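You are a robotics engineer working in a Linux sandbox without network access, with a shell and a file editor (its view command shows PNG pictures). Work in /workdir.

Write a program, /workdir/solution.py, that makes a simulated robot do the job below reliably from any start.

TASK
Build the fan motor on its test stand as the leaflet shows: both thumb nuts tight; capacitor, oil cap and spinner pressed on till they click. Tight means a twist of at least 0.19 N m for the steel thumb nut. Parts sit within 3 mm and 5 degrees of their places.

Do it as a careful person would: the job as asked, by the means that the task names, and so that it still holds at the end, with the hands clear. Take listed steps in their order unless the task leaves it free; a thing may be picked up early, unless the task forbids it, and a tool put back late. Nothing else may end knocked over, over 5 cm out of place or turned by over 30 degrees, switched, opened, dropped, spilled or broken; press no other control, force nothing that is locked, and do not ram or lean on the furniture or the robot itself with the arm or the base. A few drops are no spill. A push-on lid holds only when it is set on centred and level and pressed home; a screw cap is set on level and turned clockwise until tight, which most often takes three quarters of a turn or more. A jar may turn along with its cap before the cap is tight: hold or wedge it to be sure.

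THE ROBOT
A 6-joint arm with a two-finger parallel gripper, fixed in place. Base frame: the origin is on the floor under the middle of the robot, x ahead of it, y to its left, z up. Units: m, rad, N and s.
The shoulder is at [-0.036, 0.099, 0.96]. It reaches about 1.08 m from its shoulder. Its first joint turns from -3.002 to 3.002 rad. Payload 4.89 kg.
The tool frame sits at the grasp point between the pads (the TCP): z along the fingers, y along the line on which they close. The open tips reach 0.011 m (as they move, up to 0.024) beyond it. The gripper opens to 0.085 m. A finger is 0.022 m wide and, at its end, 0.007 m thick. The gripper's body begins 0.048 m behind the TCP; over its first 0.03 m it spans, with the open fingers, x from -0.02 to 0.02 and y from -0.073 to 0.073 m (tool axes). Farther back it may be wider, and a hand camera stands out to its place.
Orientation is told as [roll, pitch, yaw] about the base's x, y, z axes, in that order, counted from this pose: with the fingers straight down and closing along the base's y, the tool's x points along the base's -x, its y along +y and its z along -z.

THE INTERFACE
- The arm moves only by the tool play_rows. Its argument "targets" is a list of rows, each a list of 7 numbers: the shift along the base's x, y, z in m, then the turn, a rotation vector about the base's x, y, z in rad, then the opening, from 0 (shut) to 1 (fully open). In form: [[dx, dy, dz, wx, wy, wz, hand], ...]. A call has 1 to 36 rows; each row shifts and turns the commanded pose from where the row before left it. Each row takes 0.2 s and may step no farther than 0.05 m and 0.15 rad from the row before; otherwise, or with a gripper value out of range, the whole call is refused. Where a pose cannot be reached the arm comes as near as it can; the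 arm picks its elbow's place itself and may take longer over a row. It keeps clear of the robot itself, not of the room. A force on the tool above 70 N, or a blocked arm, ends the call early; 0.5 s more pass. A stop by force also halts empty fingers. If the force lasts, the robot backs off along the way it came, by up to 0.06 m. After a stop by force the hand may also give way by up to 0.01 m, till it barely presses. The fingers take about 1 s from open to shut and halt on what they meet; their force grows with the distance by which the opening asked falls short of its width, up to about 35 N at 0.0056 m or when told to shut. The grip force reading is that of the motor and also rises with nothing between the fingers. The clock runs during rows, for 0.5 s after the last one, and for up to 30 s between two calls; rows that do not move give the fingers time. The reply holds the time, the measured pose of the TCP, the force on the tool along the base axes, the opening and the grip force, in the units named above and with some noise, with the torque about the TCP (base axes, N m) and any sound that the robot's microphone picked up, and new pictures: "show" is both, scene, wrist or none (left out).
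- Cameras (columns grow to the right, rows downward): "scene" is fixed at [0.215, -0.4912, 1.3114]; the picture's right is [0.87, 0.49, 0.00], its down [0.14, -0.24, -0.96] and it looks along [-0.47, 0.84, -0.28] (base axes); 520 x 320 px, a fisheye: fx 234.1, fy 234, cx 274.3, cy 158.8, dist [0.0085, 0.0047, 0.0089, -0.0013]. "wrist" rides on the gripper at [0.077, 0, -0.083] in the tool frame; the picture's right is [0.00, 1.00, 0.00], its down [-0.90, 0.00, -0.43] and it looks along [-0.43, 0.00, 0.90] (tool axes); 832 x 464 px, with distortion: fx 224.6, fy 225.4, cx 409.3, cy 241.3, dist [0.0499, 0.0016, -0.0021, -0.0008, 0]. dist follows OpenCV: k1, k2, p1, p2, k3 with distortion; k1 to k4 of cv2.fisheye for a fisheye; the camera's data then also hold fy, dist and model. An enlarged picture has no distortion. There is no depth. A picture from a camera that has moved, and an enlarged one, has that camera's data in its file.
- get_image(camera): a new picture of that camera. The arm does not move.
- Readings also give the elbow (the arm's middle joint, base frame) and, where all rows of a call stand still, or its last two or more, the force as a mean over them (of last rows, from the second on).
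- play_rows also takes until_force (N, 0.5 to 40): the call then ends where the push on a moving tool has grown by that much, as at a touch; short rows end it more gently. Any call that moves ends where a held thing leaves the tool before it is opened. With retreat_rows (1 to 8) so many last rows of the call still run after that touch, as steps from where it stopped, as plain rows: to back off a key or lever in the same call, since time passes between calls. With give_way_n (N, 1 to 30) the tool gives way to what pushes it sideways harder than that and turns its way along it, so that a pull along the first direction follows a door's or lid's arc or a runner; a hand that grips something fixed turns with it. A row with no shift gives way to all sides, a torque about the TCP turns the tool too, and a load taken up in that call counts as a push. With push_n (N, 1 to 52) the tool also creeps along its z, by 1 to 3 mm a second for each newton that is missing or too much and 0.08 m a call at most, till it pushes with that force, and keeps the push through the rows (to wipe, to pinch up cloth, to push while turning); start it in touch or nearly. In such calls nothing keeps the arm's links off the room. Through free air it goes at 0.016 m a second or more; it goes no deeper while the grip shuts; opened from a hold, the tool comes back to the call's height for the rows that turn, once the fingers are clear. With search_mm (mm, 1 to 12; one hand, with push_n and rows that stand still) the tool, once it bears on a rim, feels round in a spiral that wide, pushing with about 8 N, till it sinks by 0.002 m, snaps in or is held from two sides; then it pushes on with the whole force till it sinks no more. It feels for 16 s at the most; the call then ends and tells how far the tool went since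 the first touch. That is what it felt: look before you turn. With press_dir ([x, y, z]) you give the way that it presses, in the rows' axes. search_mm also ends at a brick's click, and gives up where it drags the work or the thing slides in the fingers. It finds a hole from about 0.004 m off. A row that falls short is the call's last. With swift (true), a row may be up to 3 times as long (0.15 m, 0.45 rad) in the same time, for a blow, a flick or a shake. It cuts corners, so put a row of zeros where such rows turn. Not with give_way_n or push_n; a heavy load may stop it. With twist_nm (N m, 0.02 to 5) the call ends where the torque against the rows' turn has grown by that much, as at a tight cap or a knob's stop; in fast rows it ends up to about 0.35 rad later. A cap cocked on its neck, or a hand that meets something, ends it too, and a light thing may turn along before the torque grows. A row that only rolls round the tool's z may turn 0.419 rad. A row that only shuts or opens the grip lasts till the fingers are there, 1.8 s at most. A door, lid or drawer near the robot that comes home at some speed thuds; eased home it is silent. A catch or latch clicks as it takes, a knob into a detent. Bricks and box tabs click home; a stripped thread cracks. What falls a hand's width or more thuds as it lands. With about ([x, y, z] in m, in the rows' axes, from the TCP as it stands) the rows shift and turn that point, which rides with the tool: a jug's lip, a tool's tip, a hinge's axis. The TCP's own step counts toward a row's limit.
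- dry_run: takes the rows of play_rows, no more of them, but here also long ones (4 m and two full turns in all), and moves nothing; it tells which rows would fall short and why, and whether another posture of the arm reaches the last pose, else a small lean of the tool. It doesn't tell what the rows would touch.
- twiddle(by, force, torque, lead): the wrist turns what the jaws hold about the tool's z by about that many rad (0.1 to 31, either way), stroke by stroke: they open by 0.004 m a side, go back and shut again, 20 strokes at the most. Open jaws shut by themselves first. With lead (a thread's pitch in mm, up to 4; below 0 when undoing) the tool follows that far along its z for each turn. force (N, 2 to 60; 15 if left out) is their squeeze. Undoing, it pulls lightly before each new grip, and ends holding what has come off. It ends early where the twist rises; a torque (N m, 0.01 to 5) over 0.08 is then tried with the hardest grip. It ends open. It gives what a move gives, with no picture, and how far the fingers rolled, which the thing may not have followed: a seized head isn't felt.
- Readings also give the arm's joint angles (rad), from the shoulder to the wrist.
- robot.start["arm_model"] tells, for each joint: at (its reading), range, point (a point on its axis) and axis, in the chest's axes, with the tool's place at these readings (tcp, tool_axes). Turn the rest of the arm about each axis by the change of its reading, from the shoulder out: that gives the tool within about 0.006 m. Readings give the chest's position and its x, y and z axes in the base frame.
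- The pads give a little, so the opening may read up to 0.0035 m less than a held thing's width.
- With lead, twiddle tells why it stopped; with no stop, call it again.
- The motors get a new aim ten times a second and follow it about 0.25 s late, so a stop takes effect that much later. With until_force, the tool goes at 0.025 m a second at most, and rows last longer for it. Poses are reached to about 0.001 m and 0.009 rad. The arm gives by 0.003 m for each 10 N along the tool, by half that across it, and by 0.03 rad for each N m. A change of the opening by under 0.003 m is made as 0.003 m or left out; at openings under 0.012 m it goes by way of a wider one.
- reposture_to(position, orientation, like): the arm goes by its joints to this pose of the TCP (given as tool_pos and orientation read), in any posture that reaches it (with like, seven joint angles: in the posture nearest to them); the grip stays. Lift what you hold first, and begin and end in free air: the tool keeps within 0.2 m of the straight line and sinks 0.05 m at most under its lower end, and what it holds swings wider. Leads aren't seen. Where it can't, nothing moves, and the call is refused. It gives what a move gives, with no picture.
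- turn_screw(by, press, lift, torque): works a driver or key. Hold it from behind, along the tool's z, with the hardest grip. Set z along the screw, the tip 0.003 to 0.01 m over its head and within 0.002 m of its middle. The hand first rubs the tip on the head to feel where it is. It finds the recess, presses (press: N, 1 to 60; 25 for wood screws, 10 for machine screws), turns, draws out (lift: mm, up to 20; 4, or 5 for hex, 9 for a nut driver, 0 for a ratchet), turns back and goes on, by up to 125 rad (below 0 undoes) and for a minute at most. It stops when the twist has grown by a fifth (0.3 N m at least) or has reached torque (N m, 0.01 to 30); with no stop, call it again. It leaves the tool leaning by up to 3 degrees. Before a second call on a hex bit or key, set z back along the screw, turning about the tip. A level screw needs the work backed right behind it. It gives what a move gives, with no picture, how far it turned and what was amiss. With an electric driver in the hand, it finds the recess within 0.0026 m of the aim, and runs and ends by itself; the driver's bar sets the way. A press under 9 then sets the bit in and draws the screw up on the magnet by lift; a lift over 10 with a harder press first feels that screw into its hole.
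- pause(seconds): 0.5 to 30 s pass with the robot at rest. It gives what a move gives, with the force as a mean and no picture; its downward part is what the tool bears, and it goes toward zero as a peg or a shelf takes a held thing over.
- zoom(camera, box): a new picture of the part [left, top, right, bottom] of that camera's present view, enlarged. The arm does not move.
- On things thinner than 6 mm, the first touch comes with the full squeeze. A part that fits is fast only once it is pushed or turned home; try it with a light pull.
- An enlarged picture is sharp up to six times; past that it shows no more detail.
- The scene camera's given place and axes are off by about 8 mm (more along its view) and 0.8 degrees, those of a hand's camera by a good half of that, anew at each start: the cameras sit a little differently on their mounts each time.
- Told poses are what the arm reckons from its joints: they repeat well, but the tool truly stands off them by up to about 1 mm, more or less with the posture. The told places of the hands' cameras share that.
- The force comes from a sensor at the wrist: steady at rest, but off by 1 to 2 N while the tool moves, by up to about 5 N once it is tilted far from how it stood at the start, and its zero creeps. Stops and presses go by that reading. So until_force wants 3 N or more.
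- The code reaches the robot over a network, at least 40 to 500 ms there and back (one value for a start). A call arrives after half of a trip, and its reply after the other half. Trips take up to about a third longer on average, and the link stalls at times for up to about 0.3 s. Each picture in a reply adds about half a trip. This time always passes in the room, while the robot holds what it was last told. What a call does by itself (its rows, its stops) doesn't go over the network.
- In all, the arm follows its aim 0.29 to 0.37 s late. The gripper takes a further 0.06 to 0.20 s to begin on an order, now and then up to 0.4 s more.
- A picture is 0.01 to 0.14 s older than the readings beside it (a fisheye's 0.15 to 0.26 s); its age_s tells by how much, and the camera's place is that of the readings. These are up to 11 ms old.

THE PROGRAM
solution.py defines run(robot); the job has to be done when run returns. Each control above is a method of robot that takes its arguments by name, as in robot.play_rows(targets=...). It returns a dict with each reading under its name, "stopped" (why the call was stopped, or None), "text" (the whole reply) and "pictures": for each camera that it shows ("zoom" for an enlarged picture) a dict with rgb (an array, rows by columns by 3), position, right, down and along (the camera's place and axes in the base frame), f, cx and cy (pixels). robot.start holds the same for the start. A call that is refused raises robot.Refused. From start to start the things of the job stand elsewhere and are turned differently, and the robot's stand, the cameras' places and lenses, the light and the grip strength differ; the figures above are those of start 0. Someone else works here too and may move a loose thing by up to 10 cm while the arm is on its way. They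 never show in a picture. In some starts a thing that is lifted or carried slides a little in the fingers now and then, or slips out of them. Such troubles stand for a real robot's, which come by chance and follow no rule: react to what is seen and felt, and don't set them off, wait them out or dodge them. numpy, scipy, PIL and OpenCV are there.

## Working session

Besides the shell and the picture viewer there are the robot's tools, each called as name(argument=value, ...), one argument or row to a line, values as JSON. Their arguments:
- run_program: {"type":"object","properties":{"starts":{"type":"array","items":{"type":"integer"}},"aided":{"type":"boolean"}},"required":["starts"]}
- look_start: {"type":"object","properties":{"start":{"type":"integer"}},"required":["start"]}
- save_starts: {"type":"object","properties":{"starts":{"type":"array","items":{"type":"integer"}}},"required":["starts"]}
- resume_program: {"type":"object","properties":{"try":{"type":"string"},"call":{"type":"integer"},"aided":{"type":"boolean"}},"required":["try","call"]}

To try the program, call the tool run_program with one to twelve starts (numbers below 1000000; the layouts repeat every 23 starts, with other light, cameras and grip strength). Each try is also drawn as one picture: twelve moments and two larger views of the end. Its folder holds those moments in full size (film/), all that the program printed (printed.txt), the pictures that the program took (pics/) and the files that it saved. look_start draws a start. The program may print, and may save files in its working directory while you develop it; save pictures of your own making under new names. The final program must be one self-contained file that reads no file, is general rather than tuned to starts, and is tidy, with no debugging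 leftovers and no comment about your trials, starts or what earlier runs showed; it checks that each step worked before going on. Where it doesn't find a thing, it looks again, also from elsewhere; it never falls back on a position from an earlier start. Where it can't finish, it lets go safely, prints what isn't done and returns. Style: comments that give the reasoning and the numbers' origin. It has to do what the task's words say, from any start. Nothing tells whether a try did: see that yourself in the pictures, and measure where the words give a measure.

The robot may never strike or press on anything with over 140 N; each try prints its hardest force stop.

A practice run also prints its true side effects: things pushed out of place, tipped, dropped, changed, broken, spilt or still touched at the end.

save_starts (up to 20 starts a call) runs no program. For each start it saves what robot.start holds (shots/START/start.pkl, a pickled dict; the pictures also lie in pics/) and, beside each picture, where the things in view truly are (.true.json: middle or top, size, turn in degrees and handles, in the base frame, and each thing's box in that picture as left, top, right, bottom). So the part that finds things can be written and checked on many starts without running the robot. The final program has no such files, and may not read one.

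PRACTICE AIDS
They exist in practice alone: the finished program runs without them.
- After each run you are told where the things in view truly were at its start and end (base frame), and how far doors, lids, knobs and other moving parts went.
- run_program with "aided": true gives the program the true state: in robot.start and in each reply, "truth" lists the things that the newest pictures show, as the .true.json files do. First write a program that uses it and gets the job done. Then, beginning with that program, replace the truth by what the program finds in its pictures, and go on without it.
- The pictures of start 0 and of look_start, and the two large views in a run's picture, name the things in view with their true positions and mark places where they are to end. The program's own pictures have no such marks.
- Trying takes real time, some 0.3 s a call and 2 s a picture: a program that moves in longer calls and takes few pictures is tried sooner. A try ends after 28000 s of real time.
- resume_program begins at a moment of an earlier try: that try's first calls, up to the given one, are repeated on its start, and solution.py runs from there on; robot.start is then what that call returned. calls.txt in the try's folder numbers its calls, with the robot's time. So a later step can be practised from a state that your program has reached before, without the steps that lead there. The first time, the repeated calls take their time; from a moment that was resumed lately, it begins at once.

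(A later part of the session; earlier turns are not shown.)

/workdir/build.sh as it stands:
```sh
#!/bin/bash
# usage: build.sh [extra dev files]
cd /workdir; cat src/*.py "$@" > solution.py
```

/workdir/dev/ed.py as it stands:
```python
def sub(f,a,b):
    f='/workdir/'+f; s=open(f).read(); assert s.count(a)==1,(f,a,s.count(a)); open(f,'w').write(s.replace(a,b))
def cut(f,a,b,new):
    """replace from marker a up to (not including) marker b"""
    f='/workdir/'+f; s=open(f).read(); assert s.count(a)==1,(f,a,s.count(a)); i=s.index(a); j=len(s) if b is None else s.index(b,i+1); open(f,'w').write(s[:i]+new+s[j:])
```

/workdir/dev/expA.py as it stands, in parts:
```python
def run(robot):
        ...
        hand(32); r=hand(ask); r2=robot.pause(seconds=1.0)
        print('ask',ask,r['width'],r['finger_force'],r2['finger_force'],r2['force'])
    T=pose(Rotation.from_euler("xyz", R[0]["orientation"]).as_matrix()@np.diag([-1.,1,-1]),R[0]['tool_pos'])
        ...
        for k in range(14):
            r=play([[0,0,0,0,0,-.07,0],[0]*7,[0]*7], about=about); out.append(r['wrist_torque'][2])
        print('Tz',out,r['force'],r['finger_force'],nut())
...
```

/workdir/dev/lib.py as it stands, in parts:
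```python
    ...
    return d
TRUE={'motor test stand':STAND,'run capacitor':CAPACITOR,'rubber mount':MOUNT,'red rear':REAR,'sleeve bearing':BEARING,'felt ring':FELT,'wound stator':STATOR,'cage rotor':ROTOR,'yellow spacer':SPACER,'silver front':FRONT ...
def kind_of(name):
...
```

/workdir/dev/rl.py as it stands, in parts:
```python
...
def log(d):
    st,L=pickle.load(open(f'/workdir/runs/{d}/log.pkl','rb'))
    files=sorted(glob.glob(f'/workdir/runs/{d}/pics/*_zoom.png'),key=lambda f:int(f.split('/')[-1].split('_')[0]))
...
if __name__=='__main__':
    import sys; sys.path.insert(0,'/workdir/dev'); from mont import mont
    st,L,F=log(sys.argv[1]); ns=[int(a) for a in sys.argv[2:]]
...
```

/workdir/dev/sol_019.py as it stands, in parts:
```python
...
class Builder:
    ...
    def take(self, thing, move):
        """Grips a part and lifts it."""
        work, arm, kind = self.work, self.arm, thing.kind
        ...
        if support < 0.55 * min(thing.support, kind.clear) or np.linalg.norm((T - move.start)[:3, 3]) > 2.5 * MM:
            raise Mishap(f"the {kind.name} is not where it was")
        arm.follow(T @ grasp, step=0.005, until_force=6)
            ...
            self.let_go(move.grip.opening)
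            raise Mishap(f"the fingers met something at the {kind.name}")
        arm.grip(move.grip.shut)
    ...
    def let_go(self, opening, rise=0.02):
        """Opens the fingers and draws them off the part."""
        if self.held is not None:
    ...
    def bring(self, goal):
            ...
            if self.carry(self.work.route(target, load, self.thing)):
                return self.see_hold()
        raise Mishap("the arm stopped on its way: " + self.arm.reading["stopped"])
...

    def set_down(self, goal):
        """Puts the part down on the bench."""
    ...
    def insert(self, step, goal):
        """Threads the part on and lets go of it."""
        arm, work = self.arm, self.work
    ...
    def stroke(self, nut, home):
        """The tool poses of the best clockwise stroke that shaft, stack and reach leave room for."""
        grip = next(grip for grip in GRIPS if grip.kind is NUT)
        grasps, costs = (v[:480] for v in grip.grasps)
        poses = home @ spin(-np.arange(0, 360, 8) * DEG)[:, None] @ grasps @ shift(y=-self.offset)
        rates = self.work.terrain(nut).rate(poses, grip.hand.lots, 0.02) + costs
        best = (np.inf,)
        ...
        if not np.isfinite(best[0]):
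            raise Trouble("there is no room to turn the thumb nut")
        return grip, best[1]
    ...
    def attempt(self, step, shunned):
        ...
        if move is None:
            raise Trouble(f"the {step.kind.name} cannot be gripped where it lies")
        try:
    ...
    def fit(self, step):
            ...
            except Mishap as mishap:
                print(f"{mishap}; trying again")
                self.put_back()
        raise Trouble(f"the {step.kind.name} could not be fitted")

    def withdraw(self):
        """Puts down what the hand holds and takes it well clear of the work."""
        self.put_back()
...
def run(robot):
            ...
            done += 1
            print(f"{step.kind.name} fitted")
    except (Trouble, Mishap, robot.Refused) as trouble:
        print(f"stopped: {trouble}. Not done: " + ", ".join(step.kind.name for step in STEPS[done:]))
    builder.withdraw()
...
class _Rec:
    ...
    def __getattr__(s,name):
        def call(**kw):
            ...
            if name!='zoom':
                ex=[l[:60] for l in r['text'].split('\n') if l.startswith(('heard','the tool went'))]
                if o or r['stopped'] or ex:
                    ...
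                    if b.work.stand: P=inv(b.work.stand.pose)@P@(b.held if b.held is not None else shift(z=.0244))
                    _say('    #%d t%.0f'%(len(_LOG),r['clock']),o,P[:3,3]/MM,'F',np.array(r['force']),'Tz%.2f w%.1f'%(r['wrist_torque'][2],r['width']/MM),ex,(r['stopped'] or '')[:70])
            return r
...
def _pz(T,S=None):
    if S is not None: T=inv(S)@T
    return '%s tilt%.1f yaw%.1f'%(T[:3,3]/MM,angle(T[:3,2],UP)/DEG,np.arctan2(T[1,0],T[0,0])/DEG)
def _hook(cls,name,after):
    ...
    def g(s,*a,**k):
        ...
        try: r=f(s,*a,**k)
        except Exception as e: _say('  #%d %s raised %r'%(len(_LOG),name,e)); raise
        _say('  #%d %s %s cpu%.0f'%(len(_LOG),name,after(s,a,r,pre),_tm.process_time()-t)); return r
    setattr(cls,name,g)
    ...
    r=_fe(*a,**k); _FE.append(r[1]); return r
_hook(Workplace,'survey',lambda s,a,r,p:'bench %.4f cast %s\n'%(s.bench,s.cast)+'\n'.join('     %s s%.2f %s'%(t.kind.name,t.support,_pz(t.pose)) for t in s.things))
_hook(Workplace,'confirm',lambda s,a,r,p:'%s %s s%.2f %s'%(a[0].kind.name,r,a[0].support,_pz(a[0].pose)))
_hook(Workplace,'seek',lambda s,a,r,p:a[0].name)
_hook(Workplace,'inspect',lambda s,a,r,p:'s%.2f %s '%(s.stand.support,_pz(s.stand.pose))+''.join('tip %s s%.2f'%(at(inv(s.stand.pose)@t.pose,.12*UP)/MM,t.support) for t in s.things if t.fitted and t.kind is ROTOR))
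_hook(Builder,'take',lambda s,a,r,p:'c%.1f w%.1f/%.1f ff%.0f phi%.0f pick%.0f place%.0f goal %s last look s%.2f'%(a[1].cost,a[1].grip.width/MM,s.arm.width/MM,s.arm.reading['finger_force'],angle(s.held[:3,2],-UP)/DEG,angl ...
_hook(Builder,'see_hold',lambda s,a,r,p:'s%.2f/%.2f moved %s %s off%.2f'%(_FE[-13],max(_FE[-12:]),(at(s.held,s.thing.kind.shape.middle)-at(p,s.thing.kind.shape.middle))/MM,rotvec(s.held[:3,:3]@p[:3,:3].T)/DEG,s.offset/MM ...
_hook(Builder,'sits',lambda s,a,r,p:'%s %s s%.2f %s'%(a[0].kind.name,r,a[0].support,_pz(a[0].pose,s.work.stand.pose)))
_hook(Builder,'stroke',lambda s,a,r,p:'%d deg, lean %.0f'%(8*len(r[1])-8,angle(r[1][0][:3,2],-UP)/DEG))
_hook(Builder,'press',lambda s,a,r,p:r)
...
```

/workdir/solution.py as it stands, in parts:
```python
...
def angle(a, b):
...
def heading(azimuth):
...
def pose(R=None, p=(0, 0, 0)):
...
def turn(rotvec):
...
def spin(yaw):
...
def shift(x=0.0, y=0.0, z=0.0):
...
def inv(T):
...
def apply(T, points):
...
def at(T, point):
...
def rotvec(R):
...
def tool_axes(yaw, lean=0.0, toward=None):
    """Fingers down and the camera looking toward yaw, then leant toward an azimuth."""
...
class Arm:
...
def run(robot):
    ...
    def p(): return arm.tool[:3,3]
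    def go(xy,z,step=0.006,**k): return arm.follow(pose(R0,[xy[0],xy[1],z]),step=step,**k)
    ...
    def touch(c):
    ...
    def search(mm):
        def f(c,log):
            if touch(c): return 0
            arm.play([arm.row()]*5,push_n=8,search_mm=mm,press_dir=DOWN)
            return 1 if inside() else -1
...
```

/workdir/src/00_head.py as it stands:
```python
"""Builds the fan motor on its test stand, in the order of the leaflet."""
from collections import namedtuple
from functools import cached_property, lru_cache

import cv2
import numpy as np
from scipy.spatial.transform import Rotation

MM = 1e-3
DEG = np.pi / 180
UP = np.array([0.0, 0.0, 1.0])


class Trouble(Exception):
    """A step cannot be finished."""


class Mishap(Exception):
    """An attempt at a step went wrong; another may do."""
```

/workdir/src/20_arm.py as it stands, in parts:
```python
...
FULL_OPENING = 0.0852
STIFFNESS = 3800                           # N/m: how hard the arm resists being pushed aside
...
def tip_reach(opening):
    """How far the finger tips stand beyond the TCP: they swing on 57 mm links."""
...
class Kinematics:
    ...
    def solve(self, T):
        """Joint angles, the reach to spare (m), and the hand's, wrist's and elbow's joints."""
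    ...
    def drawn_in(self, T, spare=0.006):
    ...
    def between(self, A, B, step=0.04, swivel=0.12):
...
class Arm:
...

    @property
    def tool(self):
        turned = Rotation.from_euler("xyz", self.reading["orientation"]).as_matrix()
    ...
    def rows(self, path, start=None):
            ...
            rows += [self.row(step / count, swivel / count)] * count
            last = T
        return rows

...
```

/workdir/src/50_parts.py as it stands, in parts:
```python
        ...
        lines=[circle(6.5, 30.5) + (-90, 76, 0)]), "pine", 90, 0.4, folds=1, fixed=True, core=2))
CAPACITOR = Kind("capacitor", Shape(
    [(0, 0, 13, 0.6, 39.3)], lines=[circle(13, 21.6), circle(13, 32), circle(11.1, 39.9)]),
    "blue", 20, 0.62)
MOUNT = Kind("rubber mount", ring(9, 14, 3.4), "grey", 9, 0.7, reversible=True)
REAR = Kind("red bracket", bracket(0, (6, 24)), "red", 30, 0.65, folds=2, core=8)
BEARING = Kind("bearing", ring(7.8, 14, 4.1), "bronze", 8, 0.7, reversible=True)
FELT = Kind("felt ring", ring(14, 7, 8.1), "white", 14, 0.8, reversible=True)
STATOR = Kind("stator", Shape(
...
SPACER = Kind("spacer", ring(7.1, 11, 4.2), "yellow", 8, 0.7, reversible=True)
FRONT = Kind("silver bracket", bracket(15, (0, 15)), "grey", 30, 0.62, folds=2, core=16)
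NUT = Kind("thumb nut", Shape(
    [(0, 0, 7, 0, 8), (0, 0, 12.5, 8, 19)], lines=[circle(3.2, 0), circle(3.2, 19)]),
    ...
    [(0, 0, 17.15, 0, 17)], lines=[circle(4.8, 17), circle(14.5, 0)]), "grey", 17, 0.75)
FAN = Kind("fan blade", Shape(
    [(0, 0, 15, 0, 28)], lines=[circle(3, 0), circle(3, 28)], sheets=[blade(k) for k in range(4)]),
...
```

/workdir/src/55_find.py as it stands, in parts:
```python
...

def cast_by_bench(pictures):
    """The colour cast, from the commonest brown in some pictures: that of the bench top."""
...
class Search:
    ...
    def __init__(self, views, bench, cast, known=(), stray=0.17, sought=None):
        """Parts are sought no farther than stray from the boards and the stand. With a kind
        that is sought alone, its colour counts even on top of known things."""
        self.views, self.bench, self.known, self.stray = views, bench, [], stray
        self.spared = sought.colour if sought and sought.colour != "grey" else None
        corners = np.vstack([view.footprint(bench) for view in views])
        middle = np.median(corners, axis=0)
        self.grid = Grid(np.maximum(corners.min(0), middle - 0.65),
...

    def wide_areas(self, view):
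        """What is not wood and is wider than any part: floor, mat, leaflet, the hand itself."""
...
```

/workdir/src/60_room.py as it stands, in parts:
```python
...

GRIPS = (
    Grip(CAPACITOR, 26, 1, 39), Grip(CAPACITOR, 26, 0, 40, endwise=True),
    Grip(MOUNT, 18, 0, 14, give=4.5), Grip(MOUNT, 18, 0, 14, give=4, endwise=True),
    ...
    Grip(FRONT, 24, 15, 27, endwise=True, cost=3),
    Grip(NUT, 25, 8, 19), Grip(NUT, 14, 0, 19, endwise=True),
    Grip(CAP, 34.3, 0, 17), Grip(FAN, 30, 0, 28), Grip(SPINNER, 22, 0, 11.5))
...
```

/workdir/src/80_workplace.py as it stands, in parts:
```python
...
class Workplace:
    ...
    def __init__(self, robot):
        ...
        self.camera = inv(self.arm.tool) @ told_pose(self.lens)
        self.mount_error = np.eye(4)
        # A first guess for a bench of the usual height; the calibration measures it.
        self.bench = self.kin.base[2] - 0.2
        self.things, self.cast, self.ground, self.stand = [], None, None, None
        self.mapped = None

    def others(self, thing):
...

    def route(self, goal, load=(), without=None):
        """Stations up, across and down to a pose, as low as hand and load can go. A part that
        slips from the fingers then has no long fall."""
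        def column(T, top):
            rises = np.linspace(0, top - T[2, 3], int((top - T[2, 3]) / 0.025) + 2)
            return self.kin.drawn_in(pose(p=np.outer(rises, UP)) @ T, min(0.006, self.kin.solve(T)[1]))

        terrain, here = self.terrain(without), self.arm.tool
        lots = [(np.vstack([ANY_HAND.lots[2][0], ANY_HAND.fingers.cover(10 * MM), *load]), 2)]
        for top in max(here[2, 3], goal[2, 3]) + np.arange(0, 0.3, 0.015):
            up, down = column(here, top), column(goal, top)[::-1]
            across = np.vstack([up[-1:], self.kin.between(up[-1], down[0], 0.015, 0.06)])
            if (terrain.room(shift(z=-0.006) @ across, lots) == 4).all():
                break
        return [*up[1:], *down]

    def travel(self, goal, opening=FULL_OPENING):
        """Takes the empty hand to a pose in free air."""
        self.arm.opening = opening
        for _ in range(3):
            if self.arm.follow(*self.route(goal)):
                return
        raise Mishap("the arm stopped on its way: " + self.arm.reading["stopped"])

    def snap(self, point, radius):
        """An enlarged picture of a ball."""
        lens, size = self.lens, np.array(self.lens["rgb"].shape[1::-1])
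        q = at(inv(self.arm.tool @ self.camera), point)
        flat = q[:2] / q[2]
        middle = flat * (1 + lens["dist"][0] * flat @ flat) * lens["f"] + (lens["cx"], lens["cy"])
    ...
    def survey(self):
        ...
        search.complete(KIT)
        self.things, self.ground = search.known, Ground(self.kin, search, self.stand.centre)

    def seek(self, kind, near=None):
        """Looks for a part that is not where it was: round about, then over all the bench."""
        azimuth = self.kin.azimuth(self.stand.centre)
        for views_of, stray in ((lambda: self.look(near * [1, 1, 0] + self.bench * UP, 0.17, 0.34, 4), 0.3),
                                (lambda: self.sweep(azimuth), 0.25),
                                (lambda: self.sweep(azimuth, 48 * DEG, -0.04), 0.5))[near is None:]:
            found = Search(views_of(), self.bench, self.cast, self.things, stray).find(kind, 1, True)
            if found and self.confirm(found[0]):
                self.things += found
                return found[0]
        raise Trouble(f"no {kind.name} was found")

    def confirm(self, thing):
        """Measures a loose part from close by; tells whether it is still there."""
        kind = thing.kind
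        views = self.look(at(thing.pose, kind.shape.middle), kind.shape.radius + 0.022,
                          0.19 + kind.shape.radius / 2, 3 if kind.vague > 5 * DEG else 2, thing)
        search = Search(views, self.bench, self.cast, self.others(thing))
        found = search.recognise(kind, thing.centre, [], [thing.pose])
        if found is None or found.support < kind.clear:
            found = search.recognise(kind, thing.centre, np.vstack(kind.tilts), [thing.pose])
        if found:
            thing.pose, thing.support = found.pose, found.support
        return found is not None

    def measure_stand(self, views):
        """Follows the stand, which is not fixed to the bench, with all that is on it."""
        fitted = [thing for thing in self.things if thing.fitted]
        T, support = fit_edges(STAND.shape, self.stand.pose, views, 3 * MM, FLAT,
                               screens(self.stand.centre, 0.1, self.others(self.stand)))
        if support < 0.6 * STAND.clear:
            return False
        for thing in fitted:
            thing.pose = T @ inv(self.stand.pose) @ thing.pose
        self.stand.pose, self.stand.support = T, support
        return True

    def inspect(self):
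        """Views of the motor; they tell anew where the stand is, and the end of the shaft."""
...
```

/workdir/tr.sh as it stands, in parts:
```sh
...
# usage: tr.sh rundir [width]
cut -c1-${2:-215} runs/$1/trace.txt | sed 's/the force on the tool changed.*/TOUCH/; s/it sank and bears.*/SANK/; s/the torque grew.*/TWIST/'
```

```bash
cd /workdir && cp -r src dev/src_before_rewrite && cat > /tmp/e.py <<'EOF'
import sys; sys.path.insert(0,'/workdir/dev')
from ed import *
f='src/80_workplace.py'
sub(f,'''        self.things, self.cast, self.ground, self.stand = [], None, None, None
        self.mapped = None
''','''        self.finger_offset = 0.0
        self.things = []
        self.cast = self.ground = self.stand = self.mapped = None
''')
cut(f,'    def route(self','    def snap(self','''    def route(self, goal, load=(), without=None):
        """Three legs to a pose: up, across and down, as low as hand and load can go. A part that
        slips from the fingers then has no long fall."""
        def column(T, top):
            rises = np.linspace(0, top - T[2, 3], int((top - T[2, 3]) / 0.025) + 2)
            return self.kin.drawn_in(pose(p=np.outer(rises, UP)) @ T, min(0.006, self.kin.solve(T)[1]))

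        terrain, here = self.terrain(without), self.arm.tool
        lots = [(np.vstack([ANY_HAND.lots[2][0], ANY_HAND.fingers.cover(10 * MM), *load]), 2)]
        for top in max(here[2, 3], goal[2, 3]) + np.arange(0, 0.3, 0.015):
            up, down = column(here, top), column(goal, top)[::-1]
            across = np.vstack([up[-1:], self.kin.between(up[-1], down[0], 0.015, 0.06)])
            if (terrain.room(shift(z=-0.006) @ across, lots) == 4).all():
                break
        return [leg[1:] if np.ptp(leg, axis=0).max() > 0.1 * MM else [] for leg in (up, [up[-1], down[0]], down)]

    def travel(self, goal, opening=FULL_OPENING):
        """Takes the empty hand to a pose in free air. The fingers move once they are clear."""
        arm = self.arm
        for _ in range(3):
            up, across, down = self.route(goal)
            if arm.follow(*up):
                if opening != arm.opening:
                    arm.grip(opening)
                if arm.follow(*across) and arm.follow(*down):
                    return
        raise Mishap("the arm stopped on its way: " + arm.reading["stopped"])

''')
cut(f,'        self.things, self.ground = search.known',None,'''        self.things, self.ground = search.known, Ground(self.kin, search, self.stand.centre)

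    def measure_fingers(self):
        """The fingers meet up to 1.5 mm beside the told TCP. They mirror each other, and so
        does the brightness across their front faces; the mirror line is their middle."""
        self.arm.grip(25 * MM)
        tips = self.arm.tool @ shift(z=tip_reach(self.arm.width))
        view = self.snap(at(tips, -0.015 * UP), 0.035)
        front = np.mgrid[11:12, -25:25:501j, -30:-7:47j][:, 0].T * MM
        steps = abs(np.gradient(sample(view.tone, view.project(apply(tips, front))).mean((0, 2))))
        self.finger_offset = (np.convolve(steps, steps)[440:561].argmax() - 60) * 0.05 * MM

    def take_stock(self):
        """Looks closer at doubtful parts, and for missing ones: the hand must keep clear of them
        long before their turn. What is not found now is sought again then."""
        for thing in self.loose():
            if thing.support < thing.kind.clear and not self.confirm(thing):
                self.things.remove(thing)
        for kind, count in KIT:
            for _ in range(count - len(self.loose(kind))):
                with suppress(Trouble):
                    self.seek(kind)

    def seek(self, kind, near=None):
        """Looks for a part that is not where it was: round about, then over all the bench."""
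        azimuth = self.kin.azimuth(self.stand.centre)
        for views_of, stray in ((lambda: self.look(near * [1, 1, 0] + self.bench * UP, 0.17, 0.34, 4), 0.3),
                                (lambda: self.sweep(azimuth), 0.25),
                                (lambda: self.sweep(azimuth, 48 * DEG, -0.04), 0.5))[near is None:]:
            for thing in Search(views_of(), self.bench, self.cast, self.things, stray, kind).find(kind, 1, True):
                self.things.append(thing)
                if self.confirm(thing):
                    return thing
                self.things.remove(thing)
        raise Trouble(f"no {kind.name} was found")

    def close_views(self, thing, count):
        shape = thing.kind.shape
        return self.look(at(thing.pose, shape.middle), shape.radius + 0.022, 0.19 + shape.radius / 2, count, thing)

    def confirm(self, thing):
        """Measures a loose part from close by; tells whether it is still there."""
        kind = thing.kind
        views = self.close_views(thing, 3 if kind.vague > 5 * DEG else 2)
        search = Search(views, self.bench, self.cast, self.others(thing), sought=kind)
        found = search.recognise(kind, thing.centre, [], [thing.pose])
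        if found is None or found.support < kind.clear:
            found = search.recognise(kind, thing.centre, np.vstack(kind.tilts), [thing.pose])
        if found:
            thing.pose, thing.support = found.pose, found.support
        return found is not None

    def track(self, thing):
        """A loose part as it lies now, wherever it has got to."""
        if self.confirm(thing):
            return thing
        self.things = self.others(thing)
        return self.seek(thing.kind, thing.centre)

    def fit_stand(self, views):
        return fit_edges(STAND.shape, self.stand.pose, views, 3 * MM, FLAT,
                         screens(self.stand.centre, 0.1, self.others(self.stand)))

    def move_stand(self, T):
        """The stand is not fixed to the bench; all that is fitted goes with it."""
        for thing in self.things:
            if thing.fitted:
                thing.pose = T @ inv(self.stand.pose) @ thing.pose
        self.stand.pose = T

    def inspect(self, height=0.0):
        """Views of the motor about a height; they tell anew where the stand is, and the end of the shaft."""
        for _ in range(3):
            views = self.look(at(self.stand.pose, np.clip(height, 0.06, 0.095) * UP), 0.1, 0.25)
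            T, support = self.fit_stand(views)
            if support > 0.7 * STAND.clear:
                break
            found = Search(self.look(self.stand.centre, 0.21, 0.42, 4), self.bench, self.cast).slab(STAND)
            self.move_stand((found or self.stand).pose)
        else:
            raise Trouble("the test stand cannot be made out")
        self.move_stand(T)
        for rotor in (t for t in self.things if t.fitted and t.kind is ROTOR):
            rotor.pose = self.fit_rotor(views, rotor).pose
        return views

    def fit_rotor(self, views, rotor):
        """Until the upper bearing is in, the rotor leans in the lower one by up to 4 degrees."""
        pivot = at(self.stand.pose @ ROTOR_STEP.place, 0.01 * UP)
        hiding, fits = screens(pivot, 0.1, self.others(rotor)), []
        for lean in (0 * UP, *(2.4 * DEG * heading(np.arange(6) * np.pi / 3))):
            T = pose(turn(lean), pivot) @ shift(z=-0.01)
            play = play_of(ROTOR.shape, T, pivot, np.diag([0.4, 0.4, 2]) * MM, 3 * DEG * np.eye(3)[:2])
            fits.append(Thing(ROTOR, *fit_edges(ROTOR.shape, T, views, 3 * MM, play, hiding)))
        return max(fits, key=lambda fit: fit.support)


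''')
sub('src/00_head.py','from functools','from contextlib import suppress\nfrom functools')
sub('src/20_arm.py','''            last = T
        return self.play(self.rows(path) + [self.row()], **options)''','''            last = T
        return not path or self.play(self.rows(path) + [self.row()], **options)''')
f='src/55_find.py'
cut(f,'''    @property
    def ceiling''','    def wide_areas','')
sub(f,'''        that is sought alone, its colour counts even on top of known things."""
''','''        that is sought alone, its colour counts even on top of known things."""
''')
sub(f,'''        corners = np.vstack([view.footprint(bench) for view in views])
''','''        # The kit is laid out no higher than the rotor board's block; a stray part may rest on anything.
        self.ceiling = max([bench + 30 * MM] + [t.skin[:, 2].max() for t in known if sought]) + 2 * MM
        corners = np.vstack([view.footprint(bench) for view in views])
''')
EOF
python3 /tmp/e.py
cat > src/85_carry.py <<'EOF'
# ------------------------------------------------------------------- carrying

def stillness(shape, before, after):
    """The share of a held part's edges that two (view, pose) sights show in the same place."""
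    edges, found = visible_edges(after[0], shape, after[1]), []
    if len(edges[0]) < 8:
        return 0.0
    for view, T in (before, after):
        points, pixels, normals, length = outline_in(view, T, *edges)
        scale = view.scale(points)
        off, clear = nearest_edge(view, pixels, normals, int(1.5 * MM * scale.mean()) + 1)
        # Between the pads a part can only move up or down in the picture.
        found.append((off / scale, clear * abs(normals[:, 1]) * np.sqrt(length)))
    (first, weight), (second, other) = found
    return np.sum(weight * other * (abs(first - second) < 0.35 * MM)) / max(weight @ other, 1e-9)


class Carrier:
    """Takes a part, carries it, and keeps track of how it sits between the fingers."""

    def __init__(self, work):
        self.work, self.arm = work, work.arm
        self.thing = self.move = self.sight = None
        self.held = None    # the part's pose in the tool frame, while there is one

    @property
    def part(self):
        return self.arm.tool @ self.held

    def take(self, thing, move):
        """Grips a part and lifts it."""
        work, arm, kind, grip = self.work, self.arm, thing.kind, move.grip
        grasp = inv(move.start) @ move.pick @ shift(y=-work.finger_offset)
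        work.travel(pose(p=0.028 * way_out(move.pick)) @ move.start @ grasp, grip.opening)
        # A last look, since someone may have moved it meanwhile.
        view = work.snap(at(thing.pose, kind.shape.middle), kind.shape.radius + 0.012)
        play = play_of(kind.shape, move.start, thing.centre, np.diag([1, 1, 0.1]) * MM, [0.5 * DEG * UP])
        T, support = fit_edges(kind.shape, move.start, [view], 2 * MM, play,
                               screens(thing.centre, kind.shape.radius, work.others(thing)))
        if support < 0.55 * min(thing.support, kind.clear) or np.linalg.norm((T - move.start)[:3, 3]) > 2.5 * MM:
            raise Mishap(f"the {kind.name} is not where it was")
        self.thing, self.move, self.sight = thing, move, None
        arm.follow(T @ grasp, step=0.004, until_force=6)
        if np.linalg.norm((arm.tool - T @ grasp)[:3, 3]) > 2.5 * MM:
            self.give_up("the fingers met something")
        arm.grip(grip.shut)
        if not self.holding or arm.width > grip.width + 2.5 * MM:
            self.give_up("the fingers did not close on it as they should")
        # The pads centre and square the part; along them it stays where it lay.
        self.held = inv(grasp)
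        self.held[[0, 2], 3] += (inv(arm.tool) @ T @ grasp)[[0, 2], 3]
        if not self.see_hold():
            self.give_up("it cannot be made out between the fingers")
        # No part weighs near 15 N; a pull as great is one that is caught.
        if not self.carry([shift(z=0.03) @ arm.tool], 0.005, until_force=15):
            self.give_up("it does not come free")

    @property
    def holding(self):
        grip = self.move.grip
        return self.arm.width > max(grip.shut + 0.5 * MM, grip.width - 5.5 * MM, grip.width / 2)

    def let_go(self):
        """Opens the fingers and draws them off the part."""
        arm = self.arm
        if self.held is not None:
            self.thing.pose, self.held = self.part, None
        arm.grip(self.move.grip.opening)
        arm.follow(pose(p=0.02 * way_out(arm.tool)) @ arm.tool, step=0.008)

    def give_up(self, why):
        self.let_go()
        raise Mishap(f"{self.thing.kind.name}: {why}")

    def check(self):
        if not self.holding:
            self.give_up("it slipped out of the fingers")

    def carry(self, stations, step=0.03, **options):
        """Follows stations with the part; tells whether the arm went all the way."""
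        went = self.arm.follow(*stations, step=step, **options)
        self.check()
        return went

    def bring(self, goal):
        """Carries the part to a pose in free air; tells whether it can be made out there."""
        load = [apply(self.held, self.thing.kind.shape.sparse)]
        target = self.arm.kin.drawn_in(goal @ inv(self.held), 0.003)
        for _ in range(3):
            if all(self.carry(leg) for leg in self.work.route(target, load, self.thing)):
                return self.see_hold()
        raise Mishap("the arm stopped on its way: " + self.arm.reading["stopped"])

    def see_hold(self):
        """Measures how the part sits between the pads; tells whether it could be made out.

        One view tells little about depth, so the part counts as lying where the grasp put it
        unless the picture has changed or fits badly. Only then may it have slid or turned.
        """
        tool, start, kind, grip = self.arm.tool, self.part, self.thing.kind, self.move.grip
        x, y, z = tool[:3, :3].T
        pivot = at(tool, [0, 0, tip_reach(grip.width) - 5 * MM])
        view = self.work.snap(at(start, kind.shape.middle), kind.shape.radius + 0.014)
        if self.sight and stillness(kind.shape, self.sight, (view, start)) > 0.55:
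            return True

        def fit(T, along, pitch, roll):
            shifts = np.array([0.5 * x, 0.5 * y, along * z]) * MM
            turns = [pitch * DEG * y, roll * DEG * x] + [2 * DEG * T[:3, 2]] * (not grip.length)
            return fit_edges(kind.shape, T, [view], 2.5 * MM, play_of(kind.shape, T, pivot, shifts, turns))

        T, support = fit(start, 0.4, 0.7 if angle(self.move.start[:3, 2], UP) < 1e-3 else 2.5, 0.7)
        if self.sight or support < 0.5 * kind.clear:
            slid = max((fit(pose(turn(pitch * DEG * y), pivot - slide * MM * way_out(tool)) @ shift(*-pivot) @ start,
                            2, 5, 3) for slide in (0, 3, 6, 10) for pitch in (0, -8, 8, -18, 18)),
                       key=lambda found: found[1])
            if slid[1] > support + 0.04:
                T, support = slid
        if support > 0.45 * kind.clear:
            self.held, self.sight = inv(tool) @ T, (view, T)
        return support > 0.45 * kind.clear

    def set_down(self, goal):
        """Puts the part down on the bench, by touch."""
        self.bring(shift(z=0.015) @ goal)
        self.carry([shift(z=0.008) @ goal @ inv(self.held)], 0.002, until_force=4)
        self.arm.lower((self.part - goal)[2, 3] + 2 * MM, 3.5)
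        self.let_go()

    def put_away(self):
        """Frees the hand of a part that it still holds: on bare bench, or else where it came from."""
        if self.held is not None:
            terrain, self.thing.pose = self.work.terrain(self.thing), self.part
            choices = [(12, self.move.start)]
            for poses, price in stopovers(terrain, self.thing):
                tools = poses @ inv(self.held)
                cost = price + terrain.rate(tools, self.move.grip.hand.lots, 0.03) + 12 * abs(tools[:, 2, 1])
                choices.append((cost.min(), poses[cost.argmin()]))
            self.set_down(min(choices, key=lambda choice: choice[0])[1])


EOF
cat > src/90_build.py <<'EOF'
# ------------------------------------------------------------------- building

DOWN = [0.0, 0.0, -1.0]
TIGHT = 0.22    # N m: the 0.19 asked for, and the noise of the wrist's sensor


class Builder:
    """Fits the parts, one step at a time."""

    def __init__(self, robot):
        self.work = Workplace(robot)
        self.arm, self.carrier = self.work.arm, Carrier(self.work)

    def feel(self, rest):
        """Rubs the part round a spiral with a push of 4 N, till it sinks or is held from the side;
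        tells whether it did. rest is the force that the wrist reads in free air."""
        arm, start = self.arm, self.arm.tool[:3, 3]
        # Steps and turns are 0.5 mm apart, the play of the closest fits, out to 3 mm.
        sweep = np.sqrt(4 * np.pi * np.arange(111))
        steps = np.diff(0.5 * MM * sweep[:, None] / (2 * np.pi) * heading(sweep), axis=0)
        for lot in np.split(steps, 22):
            arm.play([arm.row(step) for step in lot], push_n=float(max(4 + rest[2], 1)), press_dir=DOWN)
            self.carrier.check()
            if start[2] - arm.tool[2, 3] > 1.2 * MM or np.linalg.norm((arm.force - rest)[:2]) > 5:
                return True
        return False

    def sink(self, goal, height, rest):
        """Lowers the part to a height above its goal, feeling for the way where it meets a rim.
        Tells whether it got there."""
        def left():
            return (self.carrier.part - goal)[2, 3] - height

        arm, searches = self.arm, 0
        while left() > 2.5 * MM:
            before = left()
            aside = (arm.force - rest) * [1, 1, 0]
            if np.linalg.norm(aside) > 2.5:
                arm.play([arm.row(aside / STIFFNESS)])
            arm.lower(before + 1 * MM, 3.5)
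            self.carrier.check()
            if before - left() < 1 * MM:
                searches += 1
                if searches > 4 or not self.feel(rest):
                    return False
        return True

    def shaft_end(self, home):
        """How far the end of the leaning shaft stands beside a place."""
        rotor = next(thing for thing in self.work.things if thing.kind is ROTOR)
        return (at(rotor.pose, ROTOR.shape.height * UP) - home[:3, 3]) * [1, 1, 0]

    def insert(self, step, goal):
        """Threads the part on and lets go of it."""
        arm, work, carrier = self.arm, self.work, self.carrier
        home = work.stand.pose @ step.place
        entry = step.rise - (goal - home)[2, 3]
        aside = self.shaft_end(home) if step.on_shaft else np.zeros(3)
        above = pose(p=aside + entry * UP) @ goal
        if not carrier.bring(shift(z=0.012) @ above):
            raise Mishap(f"{step.kind.name}: it cannot be made out between the fingers")
        carrier.thing.pose = carrier.part
        T, support = work.fit_stand([work.snap(at(work.stand.pose, 0.03 * UP), 0.11)])
        if support < 0.35 * STAND.clear or np.linalg.norm((T - work.stand.pose)[:3, 3]) > 2 * MM:
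            carrier.put_away()
            work.inspect()
            raise Mishap("the test stand is not where it was")
        # The joints stick by up to 0.5 mm; the second approach takes out what the first leaves.
        for clearance in (0.008, 0.004):
            carrier.carry([shift(z=clearance) @ above @ inv(carrier.held)], 0.002, until_force=4)
        rest = arm.force
        if not self.sink(goal, max(entry - 0.012, 0), rest) and (carrier.part - above)[2, 3] > -3 * MM:
            arm.nudge(0.012 * UP)
            raise Mishap(f"{step.kind.name}: it does not go on")
        if np.linalg.norm(aside) > 0.5 * MM:
            # Once it is over the end of the shaft, the part draws the shaft upright.
            arm.nudge((goal - carrier.part)[:3, 3] * [1, 1, 0])
        if self.sink(goal, 0, rest):
            if step.clicks:
                self.push_home((carrier.part - goal)[2, 3], (12, 30))
            else:
                arm.lower(max((carrier.part - goal)[2, 3] + 1 * MM, 0.5 * MM), 3.5)
        carrier.let_go()

    def push_home(self, depth, forces):
        """Pushes down ever harder until something clicks."""
        arm, clicks, floor = self.arm, self.arm.clicks, self.arm.tool[2, 3] - depth
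        for force in forces:
            if arm.clicks == clicks:
                arm.lower(max(arm.tool[2, 3] - floor, 0) + force / STIFFNESS + 2 * MM, force)

    def press(self, thing, height, forces):
        """Presses a part down by a height with the finger tips, astride stud or shaft where one stands out."""
        arm, shape = self.arm, thing.kind.shape
        gap = 0 if thing.kind in (CAPACITOR, SPINNER) else 10
        # A leaning hand presses with the lower edge of its tips, 11 mm from their middle.
        tips = np.array([pose(turn([0, np.pi + lean, 0])) @ shift(11 * MM * np.sign(lean), -self.work.finger_offset,
                                                                 -tip_reach(gap * MM))
                         for lean in np.arange(-40, 41, 10) * DEG])
        poses = (thing.pose @ spin(np.arange(24) * 15 * DEG)[:, None] @ shift(z=shape.height) @ tips).reshape(-1, 4, 4)
        cost = self.work.terrain(thing).rate(shift(z=-height) @ poses, hand_of(gap, gap).lots, height + 0.02)
        if np.isfinite(cost).any():
            self.work.travel(shift(z=0.01) @ poses[cost.argmin()], gap * MM)
            arm.lower(0.012, 3.5)
            self.push_home(height, forces)
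            arm.nudge(0.02 * UP)

    def stroke(self, nut, home):
        """The tool poses of the best clockwise stroke that shaft, stack and reach leave room for.

        The nut's rim has twelve flats and closing pads turn it to the nearest, so a stroke is
        a whole number of flats, in four rows each.
        """
        grasps, costs = (v[:480] for v in NUT_GRIP.grasps)
        poses = home @ spin(-np.arange(48) * 7.5 * DEG)[:, None] @ grasps @ shift(y=-self.work.finger_offset)
        rates = self.work.terrain(nut).rate(poses, NUT_GRIP.hand.lots, 0.02) + costs
        strokes = []
        for count in (5, 9, 13, 17):
            worst = np.max([np.roll(rates, -k, 0) for k in range(count)], 0) + 40 / count
            first, k = np.unravel_index(worst.argmin(), worst.shape)
            strokes.append((worst[first, k], np.roll(poses[:, k], -first, 0)[:count]))
        cost, poses = min(strokes, key=lambda stroke: stroke[0])
        if not np.isfinite(cost):
            raise Trouble("there is no room to turn the thumb nut")
        return poses

    def screw(self, nut, step, height):
        """Runs a nut down from a height until it stops three strokes in a row with the twist asked for."""
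        arm, stops = self.arm, 0
        poses = self.stroke(nut, self.work.stand.pose @ step.place)
        self.work.travel(shift(z=0.025) @ poses[0], NUT_GRIP.opening)
        arm.follow(poses[0], step=0.004, until_force=6)
        # The thread's pitch is 1 mm; three turns more leave room for strokes that slip.
        for _ in range(int((height / MM + 3) * 48 / (len(poses) - 1))):
            free = arm.force
            arm.grip(NUT_GRIP.shut)
            pull = arm.force - free
            if abs(arm.width - NUT_GRIP.width) > 3 * MM:
                break
            stops += 1
            if arm.play(arm.rows(poses[1:], poses[0]), twist_nm=TIGHT):
                stops = 0
            else:
                # The rest of the stroke turns it on as far as the pads hold, to about 0.3 N m.
                reached = np.linalg.norm(poses - arm.tool, axis=(1, 2)).argmin()
                arm.play(arm.rows(poses[min(reached + 1, len(poses) - 1):]))
            pull += arm.force
            arm.grip(NUT_GRIP.opening)
            if stops == 3:
                break
            # The stud's pull on the shut fingers tells which way the stroke is off centre.
            centred = pose(p=0.4 * (pull - arm.force) * [1, 1, 0] / STIFFNESS) @ poses
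            arm.play(arm.rows(centred[-2::-1], arm.tool if stops else poses[-1]) + [arm.row()])
            poses = centred
        arm.grip(NUT_GRIP.opening)
        arm.nudge(0.025 * UP)
        return stops == 3

    def seat(self, thing, step):
        """Looks at the motor. Tells how far above its place a part sits, or None if it is
        beside the place, askew or not to be seen."""
        kind, work = thing.kind, self.work
        views = work.inspect(step.place[2, 3])
        homes = work.stand.pose @ step.place @ (spin(np.arange(24) * 15 * DEG) if kind is FAN else likenesses(kind))
        home = min(homes, key=lambda T: angle(T[:3, 0], thing.pose[:3, 0]))
        hiding = screens(home[:3, 3], 0.06, work.others(thing))

        def on_axis(views):
            starts = home @ pose(p=np.outer(np.arange(0, step.turns + 4 * MM, 3 * MM), UP))
            fits = [work.fit_rotor(views, thing)] if kind is ROTOR else [Thing(kind, *fit_edges(
                kind.shape, T, views, 3 * MM, play_of(kind.shape, T, T[:3, 3], 2 * MM * np.eye(3), 2 * DEG * np.eye(3)),
                hiding)) for T in starts]
            return max(fits, key=lambda fit: fit.support)

        best = on_axis(views)
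        if best.support < 0.8 * kind.clear:
            views = work.look(at(home, kind.core + step.rise / 3 * UP), kind.shape.radius + 0.015 + step.rise / 2,
                              0.22, 3, thing)
            best, search = on_axis(views), Search(views, work.bench, work.cast, work.others(thing), sought=kind)
            for height in np.arange(0, step.rise + 0.01, 0.01):
                rival = search.match(kind, at(home, kind.core + height * UP), [(0, 45 * DEG)], views)
                if rival and rival.support > max(best.support + 0.05, 0.7 * kind.clear):
                    best = rival
        if best.support < 0.55 * kind.clear:
            return None
        thing.pose, thing.support = best.pose, best.support
        off = inv(home) @ best.pose
        askew = max(angle(off[:3, 2], UP), np.arcsin(abs(off[1, 0])) if kind.folds == 2 else 0)
        return off[2, 3] if np.hypot(*off[:2, 3]) < 3.5 * MM and askew < 6 * DEG else None

    def finish(self, thing, step, clicks):
        """Screws or presses home a part that lies at its place, and checks it. Tells whether it
        is home; if not, it has to be taken anew. clicks is their count before the step."""
        tight = False
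        for tries in range(3):
            height, clicked = self.seat(thing, step), step.clicks and self.arm.clicks > clicks
            if height is None or height > step.turns + 0.02:
                break
            if step.turns:
                if tight and height < 1.2 * MM:
                    return True
                tight = self.screw(thing, step, max(height, 0))
            elif height < 2 * MM and (clicked or not step.clicks) or height < 1.2 * MM and tries == 2:
                return True
            elif step.clicks or not step.kind.folds and tries == 0:
                self.press(thing, max(height, 0), (12, 30, 40) if step.clicks else (6,))
            else:
                break
        if tight or clicked:
            raise Trouble(f"the {step.kind.name} is fast, but not seen at its place")
        return False

    def planned(self, thing, step, shunned=()):
        work = self.work
        return plan(work.terrain(thing), thing, step.goals(work.stand.pose), step.rise - step.turns + 0.008, shunned)

    def choose(self, step):
        """The loose part that is easiest to fit in a step."""
        def effort(thing):
            move, arrives = self.planned(thing, step)
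            return move.cost + 10 * (not arrives) if move else np.inf

        loose = self.work.loose(step.kind) or [self.work.seek(step.kind)]
        return min(loose, key=effort) if len(loose) > 1 else loose[0]

    def convey(self, thing, step, shunned):
        """Takes a part to its place, or to a stopover on the way. A grasp that fails is shunned."""
        move, arrives = self.planned(thing, step, shunned)
        if move is None:
            raise Trouble(f"the {step.kind.name} cannot be gripped where it lies")
        try:
            self.carrier.take(thing, move)
            if arrives:
                self.insert(step, move.goal)
            else:
                self.carrier.set_down(move.goal)
        except Mishap:
            shunned.append(move.pick)
            raise

    def fit(self, step):
        """Does one step. Every round starts from what is seen, so it also mends what went wrong
        in the round before; even a part that slipped out may have fallen into its place."""
        thing, shunned, clicks = self.choose(step), [], self.arm.clicks
        for _ in range(10):
            try:
                self.carrier.put_away()
                place = at(self.work.stand.pose, step.place[:3, 3])
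                if np.linalg.norm((thing.centre - place)[:2]) < 0.05 and self.finish(thing, step, clicks):
                    thing.fitted = True
                    return
                thing = self.work.track(thing)
                self.convey(thing, step, shunned)
            except Mishap as mishap:
                print(f"{mishap}; trying again")
        raise Trouble(f"the {step.kind.name} could not be fitted")

    def withdraw(self):
        """Puts down what the hand holds and takes it well clear of the work."""
        for _ in range(3):
            with suppress(Mishap):
                self.carrier.put_away()
                azimuth = self.arm.kin.azimuth(self.work.stand.centre)
                self.work.travel(pose(tool_axes(azimuth), self.work.spot(0.55, azimuth) + 0.3 * UP))
                return


def run(robot):
    builder, done = Builder(robot), 0
    try:
        builder.work.survey()
        builder.work.measure_fingers()
        builder.work.take_stock()
        builder.work.inspect()
        for step in STEPS:
            builder.fit(step)
            done += 1
            print(f"{step.kind.name} fitted")
    except (Trouble, Mishap, robot.Refused) as trouble:
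        print(f"stopped: {trouble}. Not done: " + ", ".join(step.kind.name for step in STEPS[done:]))
    if builder.work.ground:
        builder.withdraw()
EOF
python3 - <<'EOF'
import sys; sys.path.insert(0,'/workdir/dev')
from ed import *
f='src/60_room.py'
sub(f,'GRIPS = (\n','NUT_GRIP = Grip(NUT, 25, 8, 19)\nGRIPS = (\n')
sub(f,'    Grip(NUT, 25, 8, 19), Grip(NUT, 14','    NUT_GRIP, Grip(NUT, 14')
EOF
cat > dev/wrap.py <<'EOF'


# ---- dev tracing
import pickle as _pk, time as _tm, traceback as _tb, os as _os, resource as _rs
np.set_printoptions(precision=2, suppress=True, linewidth=220)
_LOG=[]; _T=open('trace.txt','w'); _B=[]; _N0=[0]; _TRUTH=[None]
_NAMES={'test stand':'test stand','capacitor':'capacitor','rubber mount':'mount','red bracket':'red rear','bearing':'sleeve bearing','felt ring':'felt ring','stator':'wound stator','rotor':'cage rotor','spacer':'spacer','silver bracket':'silver front','thumb nut':'thumb nut','oil cap':'oil cap','fan blade':'fan blade','spinner':'spinner'}
def _say(*a): print(*a,file=_T,flush=True)
def _n(): return len(_LOG)+_N0[0]
class _Rec:
    def __init__(s,r): s._r=r; s.start=r.start; s.Refused=r.Refused
    def __getattr__(s,name):
        def call(**kw):
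            r=getattr(s._r,name)(**kw); c=dict(r)
            if c.get('pictures'): c['pictures']={k:{a:b for a,b in p.items() if a!='rgb'} for k,p in c['pictures'].items()}
            _LOG.append((name,kw,c)); o={k[:5]:round(v,2) for k,v in kw.items() if k not in('targets','box','camera','press_dir')}
            if name=='zoom': _TRUTH[0]=r.get('truth')
            else:
                ex=[l[:60] for l in r['text'].split('\n') if l.startswith(('heard','the tool went'))]
                if o.get('until') in (3.5,12,30,40) or 'push_' in o or 'twist' in o or r['stopped'] or ex:
                    b=_B[0]; b.arm.reading,keep=r,b.arm.reading; P=b.arm.tool; b.arm.reading=keep
                    if b.work.stand: P=inv(b.work.stand.pose)@P@(b.carrier.held if b.carrier.held is not None else shift(z=.0244))
                    _say('    #%d t%.0f'%(_n(),r['clock']),*['%s=%g'%kv for kv in o.items()],P[:3,3]/MM,'F',np.array(r['force']),'Tz%.2f w%.1f'%(r['wrist_torque'][2],r['width']/MM),*ex,(r['stopped'] or '')[:70])
            return r
        return call
def _pz(T,S=None):
    if S is not None: T=inv(S)@T
    return '%s tilt%.1f yaw%.1f'%(T[:3,3]/MM,angle(T[:3,2],UP)/DEG,np.arctan2(T[1,0],T[0,0])/DEG)
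def _tr(kind,T):
    c=[t for t in _TRUTH[0] or [] if _NAMES[kind.name] in t['name']]
    if not c: return ''
    m=at(T,kind.shape.middle); t=min(c,key=lambda t:np.linalg.norm(t['centre']-m))
    return '| true d%s tilt %s (est %.0f)'%(np.round((t['centre']-m)/MM,1),t.get('tilt'),angle(T[:3,2],UP)/DEG)
def _hook(cls,name,after):
    f=getattr(cls,name)
    def g(s,*a,**k):
        t=_tm.process_time(); pre=getattr(s,'held',None); pre=None if pre is None else pre.copy(); n=len(_FE)
        try: r=f(s,*a,**k)
        except Exception as e: _say('  #%d %s raised %r'%(_n(),name,e)); raise
        _say('  #%d %s %s cpu%.0f'%(_n(),name,after(s,a,r,pre,_FE[n:]),_tm.process_time()-t)); return r
    setattr(cls,name,g)
_FE=[]; _fe=fit_edges; _ST=[]; _st=stillness
def fit_edges(*a,**k):
    r=_fe(*a,**k); _FE.append(r[1]); return r
def stillness(*a):
    r=_st(*a); _ST.append(r); return r
_hook(Workplace,'survey',lambda s,a,r,p,f:'bench %.4f cast %s\n'%(s.bench,s.cast)+'\n'.join('     %s s%.2f %s'%(t.kind.name,t.support,_pz(t.pose)) for t in s.things))
_hook(Workplace,'measure_fingers',lambda s,a,r,p,f:'%.2f'%(s.finger_offset/MM))
_hook(Workplace,'confirm',lambda s,a,r,p,f:'%s %s s%.2f %s %s'%(a[0].kind.name,r,a[0].support,_pz(a[0].pose),_tr(a[0].kind,a[0].pose)))
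_hook(Workplace,'seek',lambda s,a,r,p,f:a[0].name)
_hook(Workplace,'fit_stand',lambda s,a,r,p,f:'v%d s%.2f %s'%(len(a[0]),r[1],_pz(r[0],s.stand.pose)))
_hook(Workplace,'fit_rotor',lambda s,a,r,p,f:'tip %s s%.2f %s'%(at(inv(s.stand.pose)@r.pose,.12*UP)/MM,r.support,_tr(ROTOR,r.pose)))
_hook(Carrier,'take',lambda s,a,r,p,f:'c%.1f w%.1f/%.1f ff%.0f phi%.0f pick%.0f place%.0f goal %s last look s%.2f'%(a[1].cost,a[1].grip.width/MM,s.arm.width/MM,s.arm.reading['finger_force'],angle(s.held[:3,2],-UP)/DEG,angle(a[1].pick[:3,2],-UP)/DEG,angle(a[1].place[:3,2],-UP)/DEG,_pz(a[1].goal,s.work.stand.pose),f[0]))
_hook(Carrier,'see_hold',lambda s,a,r,p,f:'%s still%s s%s moved %s %s %s'%(r,'%.2f'%_ST.pop() if _ST else '-','%.2f/%.2f'%(f[0],max(f)) if f else '-',(at(s.held,s.thing.kind.shape.middle)-at(p,s.thing.kind.shape.middle))/MM,rotvec(s.held[:3,:3]@p[:3,:3].T)/DEG,_tr(s.thing.kind,s.part)))
_hook(Carrier,'set_down',lambda s,a,r,p,f:_pz(s.thing.pose))
_hook(Builder,'seat',lambda s,a,r,p,f:'%s %s s%.2f %s %s'%(a[0].kind.name,None if r is None else '%.1f'%(r/MM),a[0].support,_pz(a[0].pose,s.work.stand.pose),_tr(a[0].kind,a[0].pose)))
_hook(Builder,'stroke',lambda s,a,r,p,f:'%d deg, lean %.0f'%(7.5*len(r)-7.5,angle(r[0][:3,2],-UP)/DEG))
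_hook(Builder,'insert',lambda s,a,r,p,f:'')
_hook(Builder,'screw',lambda s,a,r,p,f:r)
_hook(Builder,'press',lambda s,a,r,p,f:'')
_hook(Builder,'fit',lambda s,a,r,p,f:'DONE %s t%.0f mem%d'%(a[0].kind.name,s.arm.reading['clock'],_rs.getrusage(0).ru_maxrss/1e3))
_KINDS={k.name:k for k in (STAND,*BOARDS,*(k for k,_ in KIT))}
_fit=Builder.fit
def _f(s,step):
    w=s.work; k=STEPS.index(step); _say('STEP %d %s at call %d'%(k,step.kind.name,_n()))
    if k==0 or not _os.path.exists('ground.pkl'):
        g=w.ground; _pk.dump((g.level,g.grid.__dict__,g.bare,g.top),open('ground.pkl','wb'))
    _pk.dump(dict(call=_n(),step=k,opening=s.arm.opening,things=[(t.kind.name,t.pose,t.support,t.fitted) for t in w.things],
        work={a:getattr(w,a) for a in('camera','mount_error','bench','finger_offset','cast')},lens=dict(w.lens,rgb=w.lens['rgb'].shape)),open('state%d.pkl'%k,'wb'))
    return _fit(s,step)
Builder.fit=_f
_init=Builder.__init__
def _i(s,r): _init(s,r); _B.append(s)
Builder.__init__=_i
def _restore(robot,d,k):
    st=_pk.load(open(f'{d}/state{k}.pkl','rb')); robot.start=dict(robot.start,pictures={'wrist':dict(st['lens'],rgb=np.zeros(st['lens']['rgb'],np.uint8))})
    b=Builder(robot); w=b.work; w.__dict__.update(st['work']); b.arm.opening=st['opening']; _N0[0]=st['call']
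    for nm,T,su,fi in st['things']: t=Thing(_KINDS[nm],T,su); t.fitted=fi; w.things.append(t)
    w.stand=w.things[0]; g=w.ground=Ground.__new__(Ground); g.grid=Grid.__new__(Grid)
    g.level,g.grid.__dict__,g.bare,g.top=_pk.load(open(f'{d}/ground.pkl','rb'))
    return b
_run=run
def run(robot):
    try:
        if robot.start['clock']>1:
            d,k,*last=open('/workdir/dev/resume.txt').read().split(); b=_restore(_Rec(robot),'/workdir/runs/'+d,int(k))
            try:
                for step in STEPS[int(k):int(last[0])+1 if last else None]: b.fit(step)
            except (Trouble,Mishap) as e: print('stopped',e)
            b.withdraw()
        else: _run(_Rec(robot))
    except Exception: _say(_tb.format_exc()); raise
    finally: _pk.dump((dict(robot.start),_LOG),open('log.pkl','wb'))
EOF
./build.sh dev/wrap.py && cd /tmp && python3 -c "
import sys; sys.path.insert(0,'/workdir'); sys.dont_write_bytecode=True
import solution; print('ok')"; python3 -m pyflakes /workdir/solution.py 2>&1 | head
```

```text
ok
python3.13: No module named pyflakes
```

```bash
cd /workdir && python3 - <<'EOF'
import sys; sys.path.insert(0,'/workdir/dev')
from ed import *
f='src/90_build.py'
cut(f,'    def press(self','    def stroke(','''    def press(self, thing, height, forces):
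        """Presses a part down by a height with the finger tips, 12 mm apart: astride stud or shaft."""
        arm, work = self.arm, self.work
        # A leaning hand presses with the lower edge of its tips, 11 mm from their middle.
        tips = [pose(turn([0, np.pi + lean, 0])) @ shift(11 * MM * np.sign(lean), -work.finger_offset, -tip_reach(0))
                for lean in np.arange(-40, 41, 10) * DEG]
        tops = thing.pose @ spin(np.arange(24) * 15 * DEG) @ shift(z=thing.kind.shape.height)
        poses = (tops[:, None] @ np.array(tips)).reshape(-1, 4, 4)
        # Room is judged with the fingers a little wider, as they need no margin toward the shaft.
        cost = work.terrain(thing).rate(shift(z=-height) @ poses, hand_of(16, 16).lots, height + 0.02)
        if np.isfinite(cost).any():
            work.travel(shift(z=0.01) @ poses[cost.argmin()], 12 * MM)
            arm.lower(0.012, 3.5)
            self.push_home(height, forces)
            arm.nudge(0.02 * UP)

''')
sub(f,"elif height < 2 * MM and (clicked or not step.clicks) or height < 1.2 * MM and tries == 2:","elif abs(height) < (2 if clicked or not step.clicks else 1.2 * (tries == 2)) * MM:")
sub('src/80_workplace.py','''        if self.confirm(thing):
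            return thing
        self.things = self.others''','''        if thing in self.things and self.confirm(thing):
            return thing
        self.things = self.others''')
EOF
./build.sh dev/wrap.py; (for i in $(seq 1 360); do free -m | awk 'NR==2{print $3}'; sleep 10; done > /tmp/mem.txt &)
```

```text
(no output)
```

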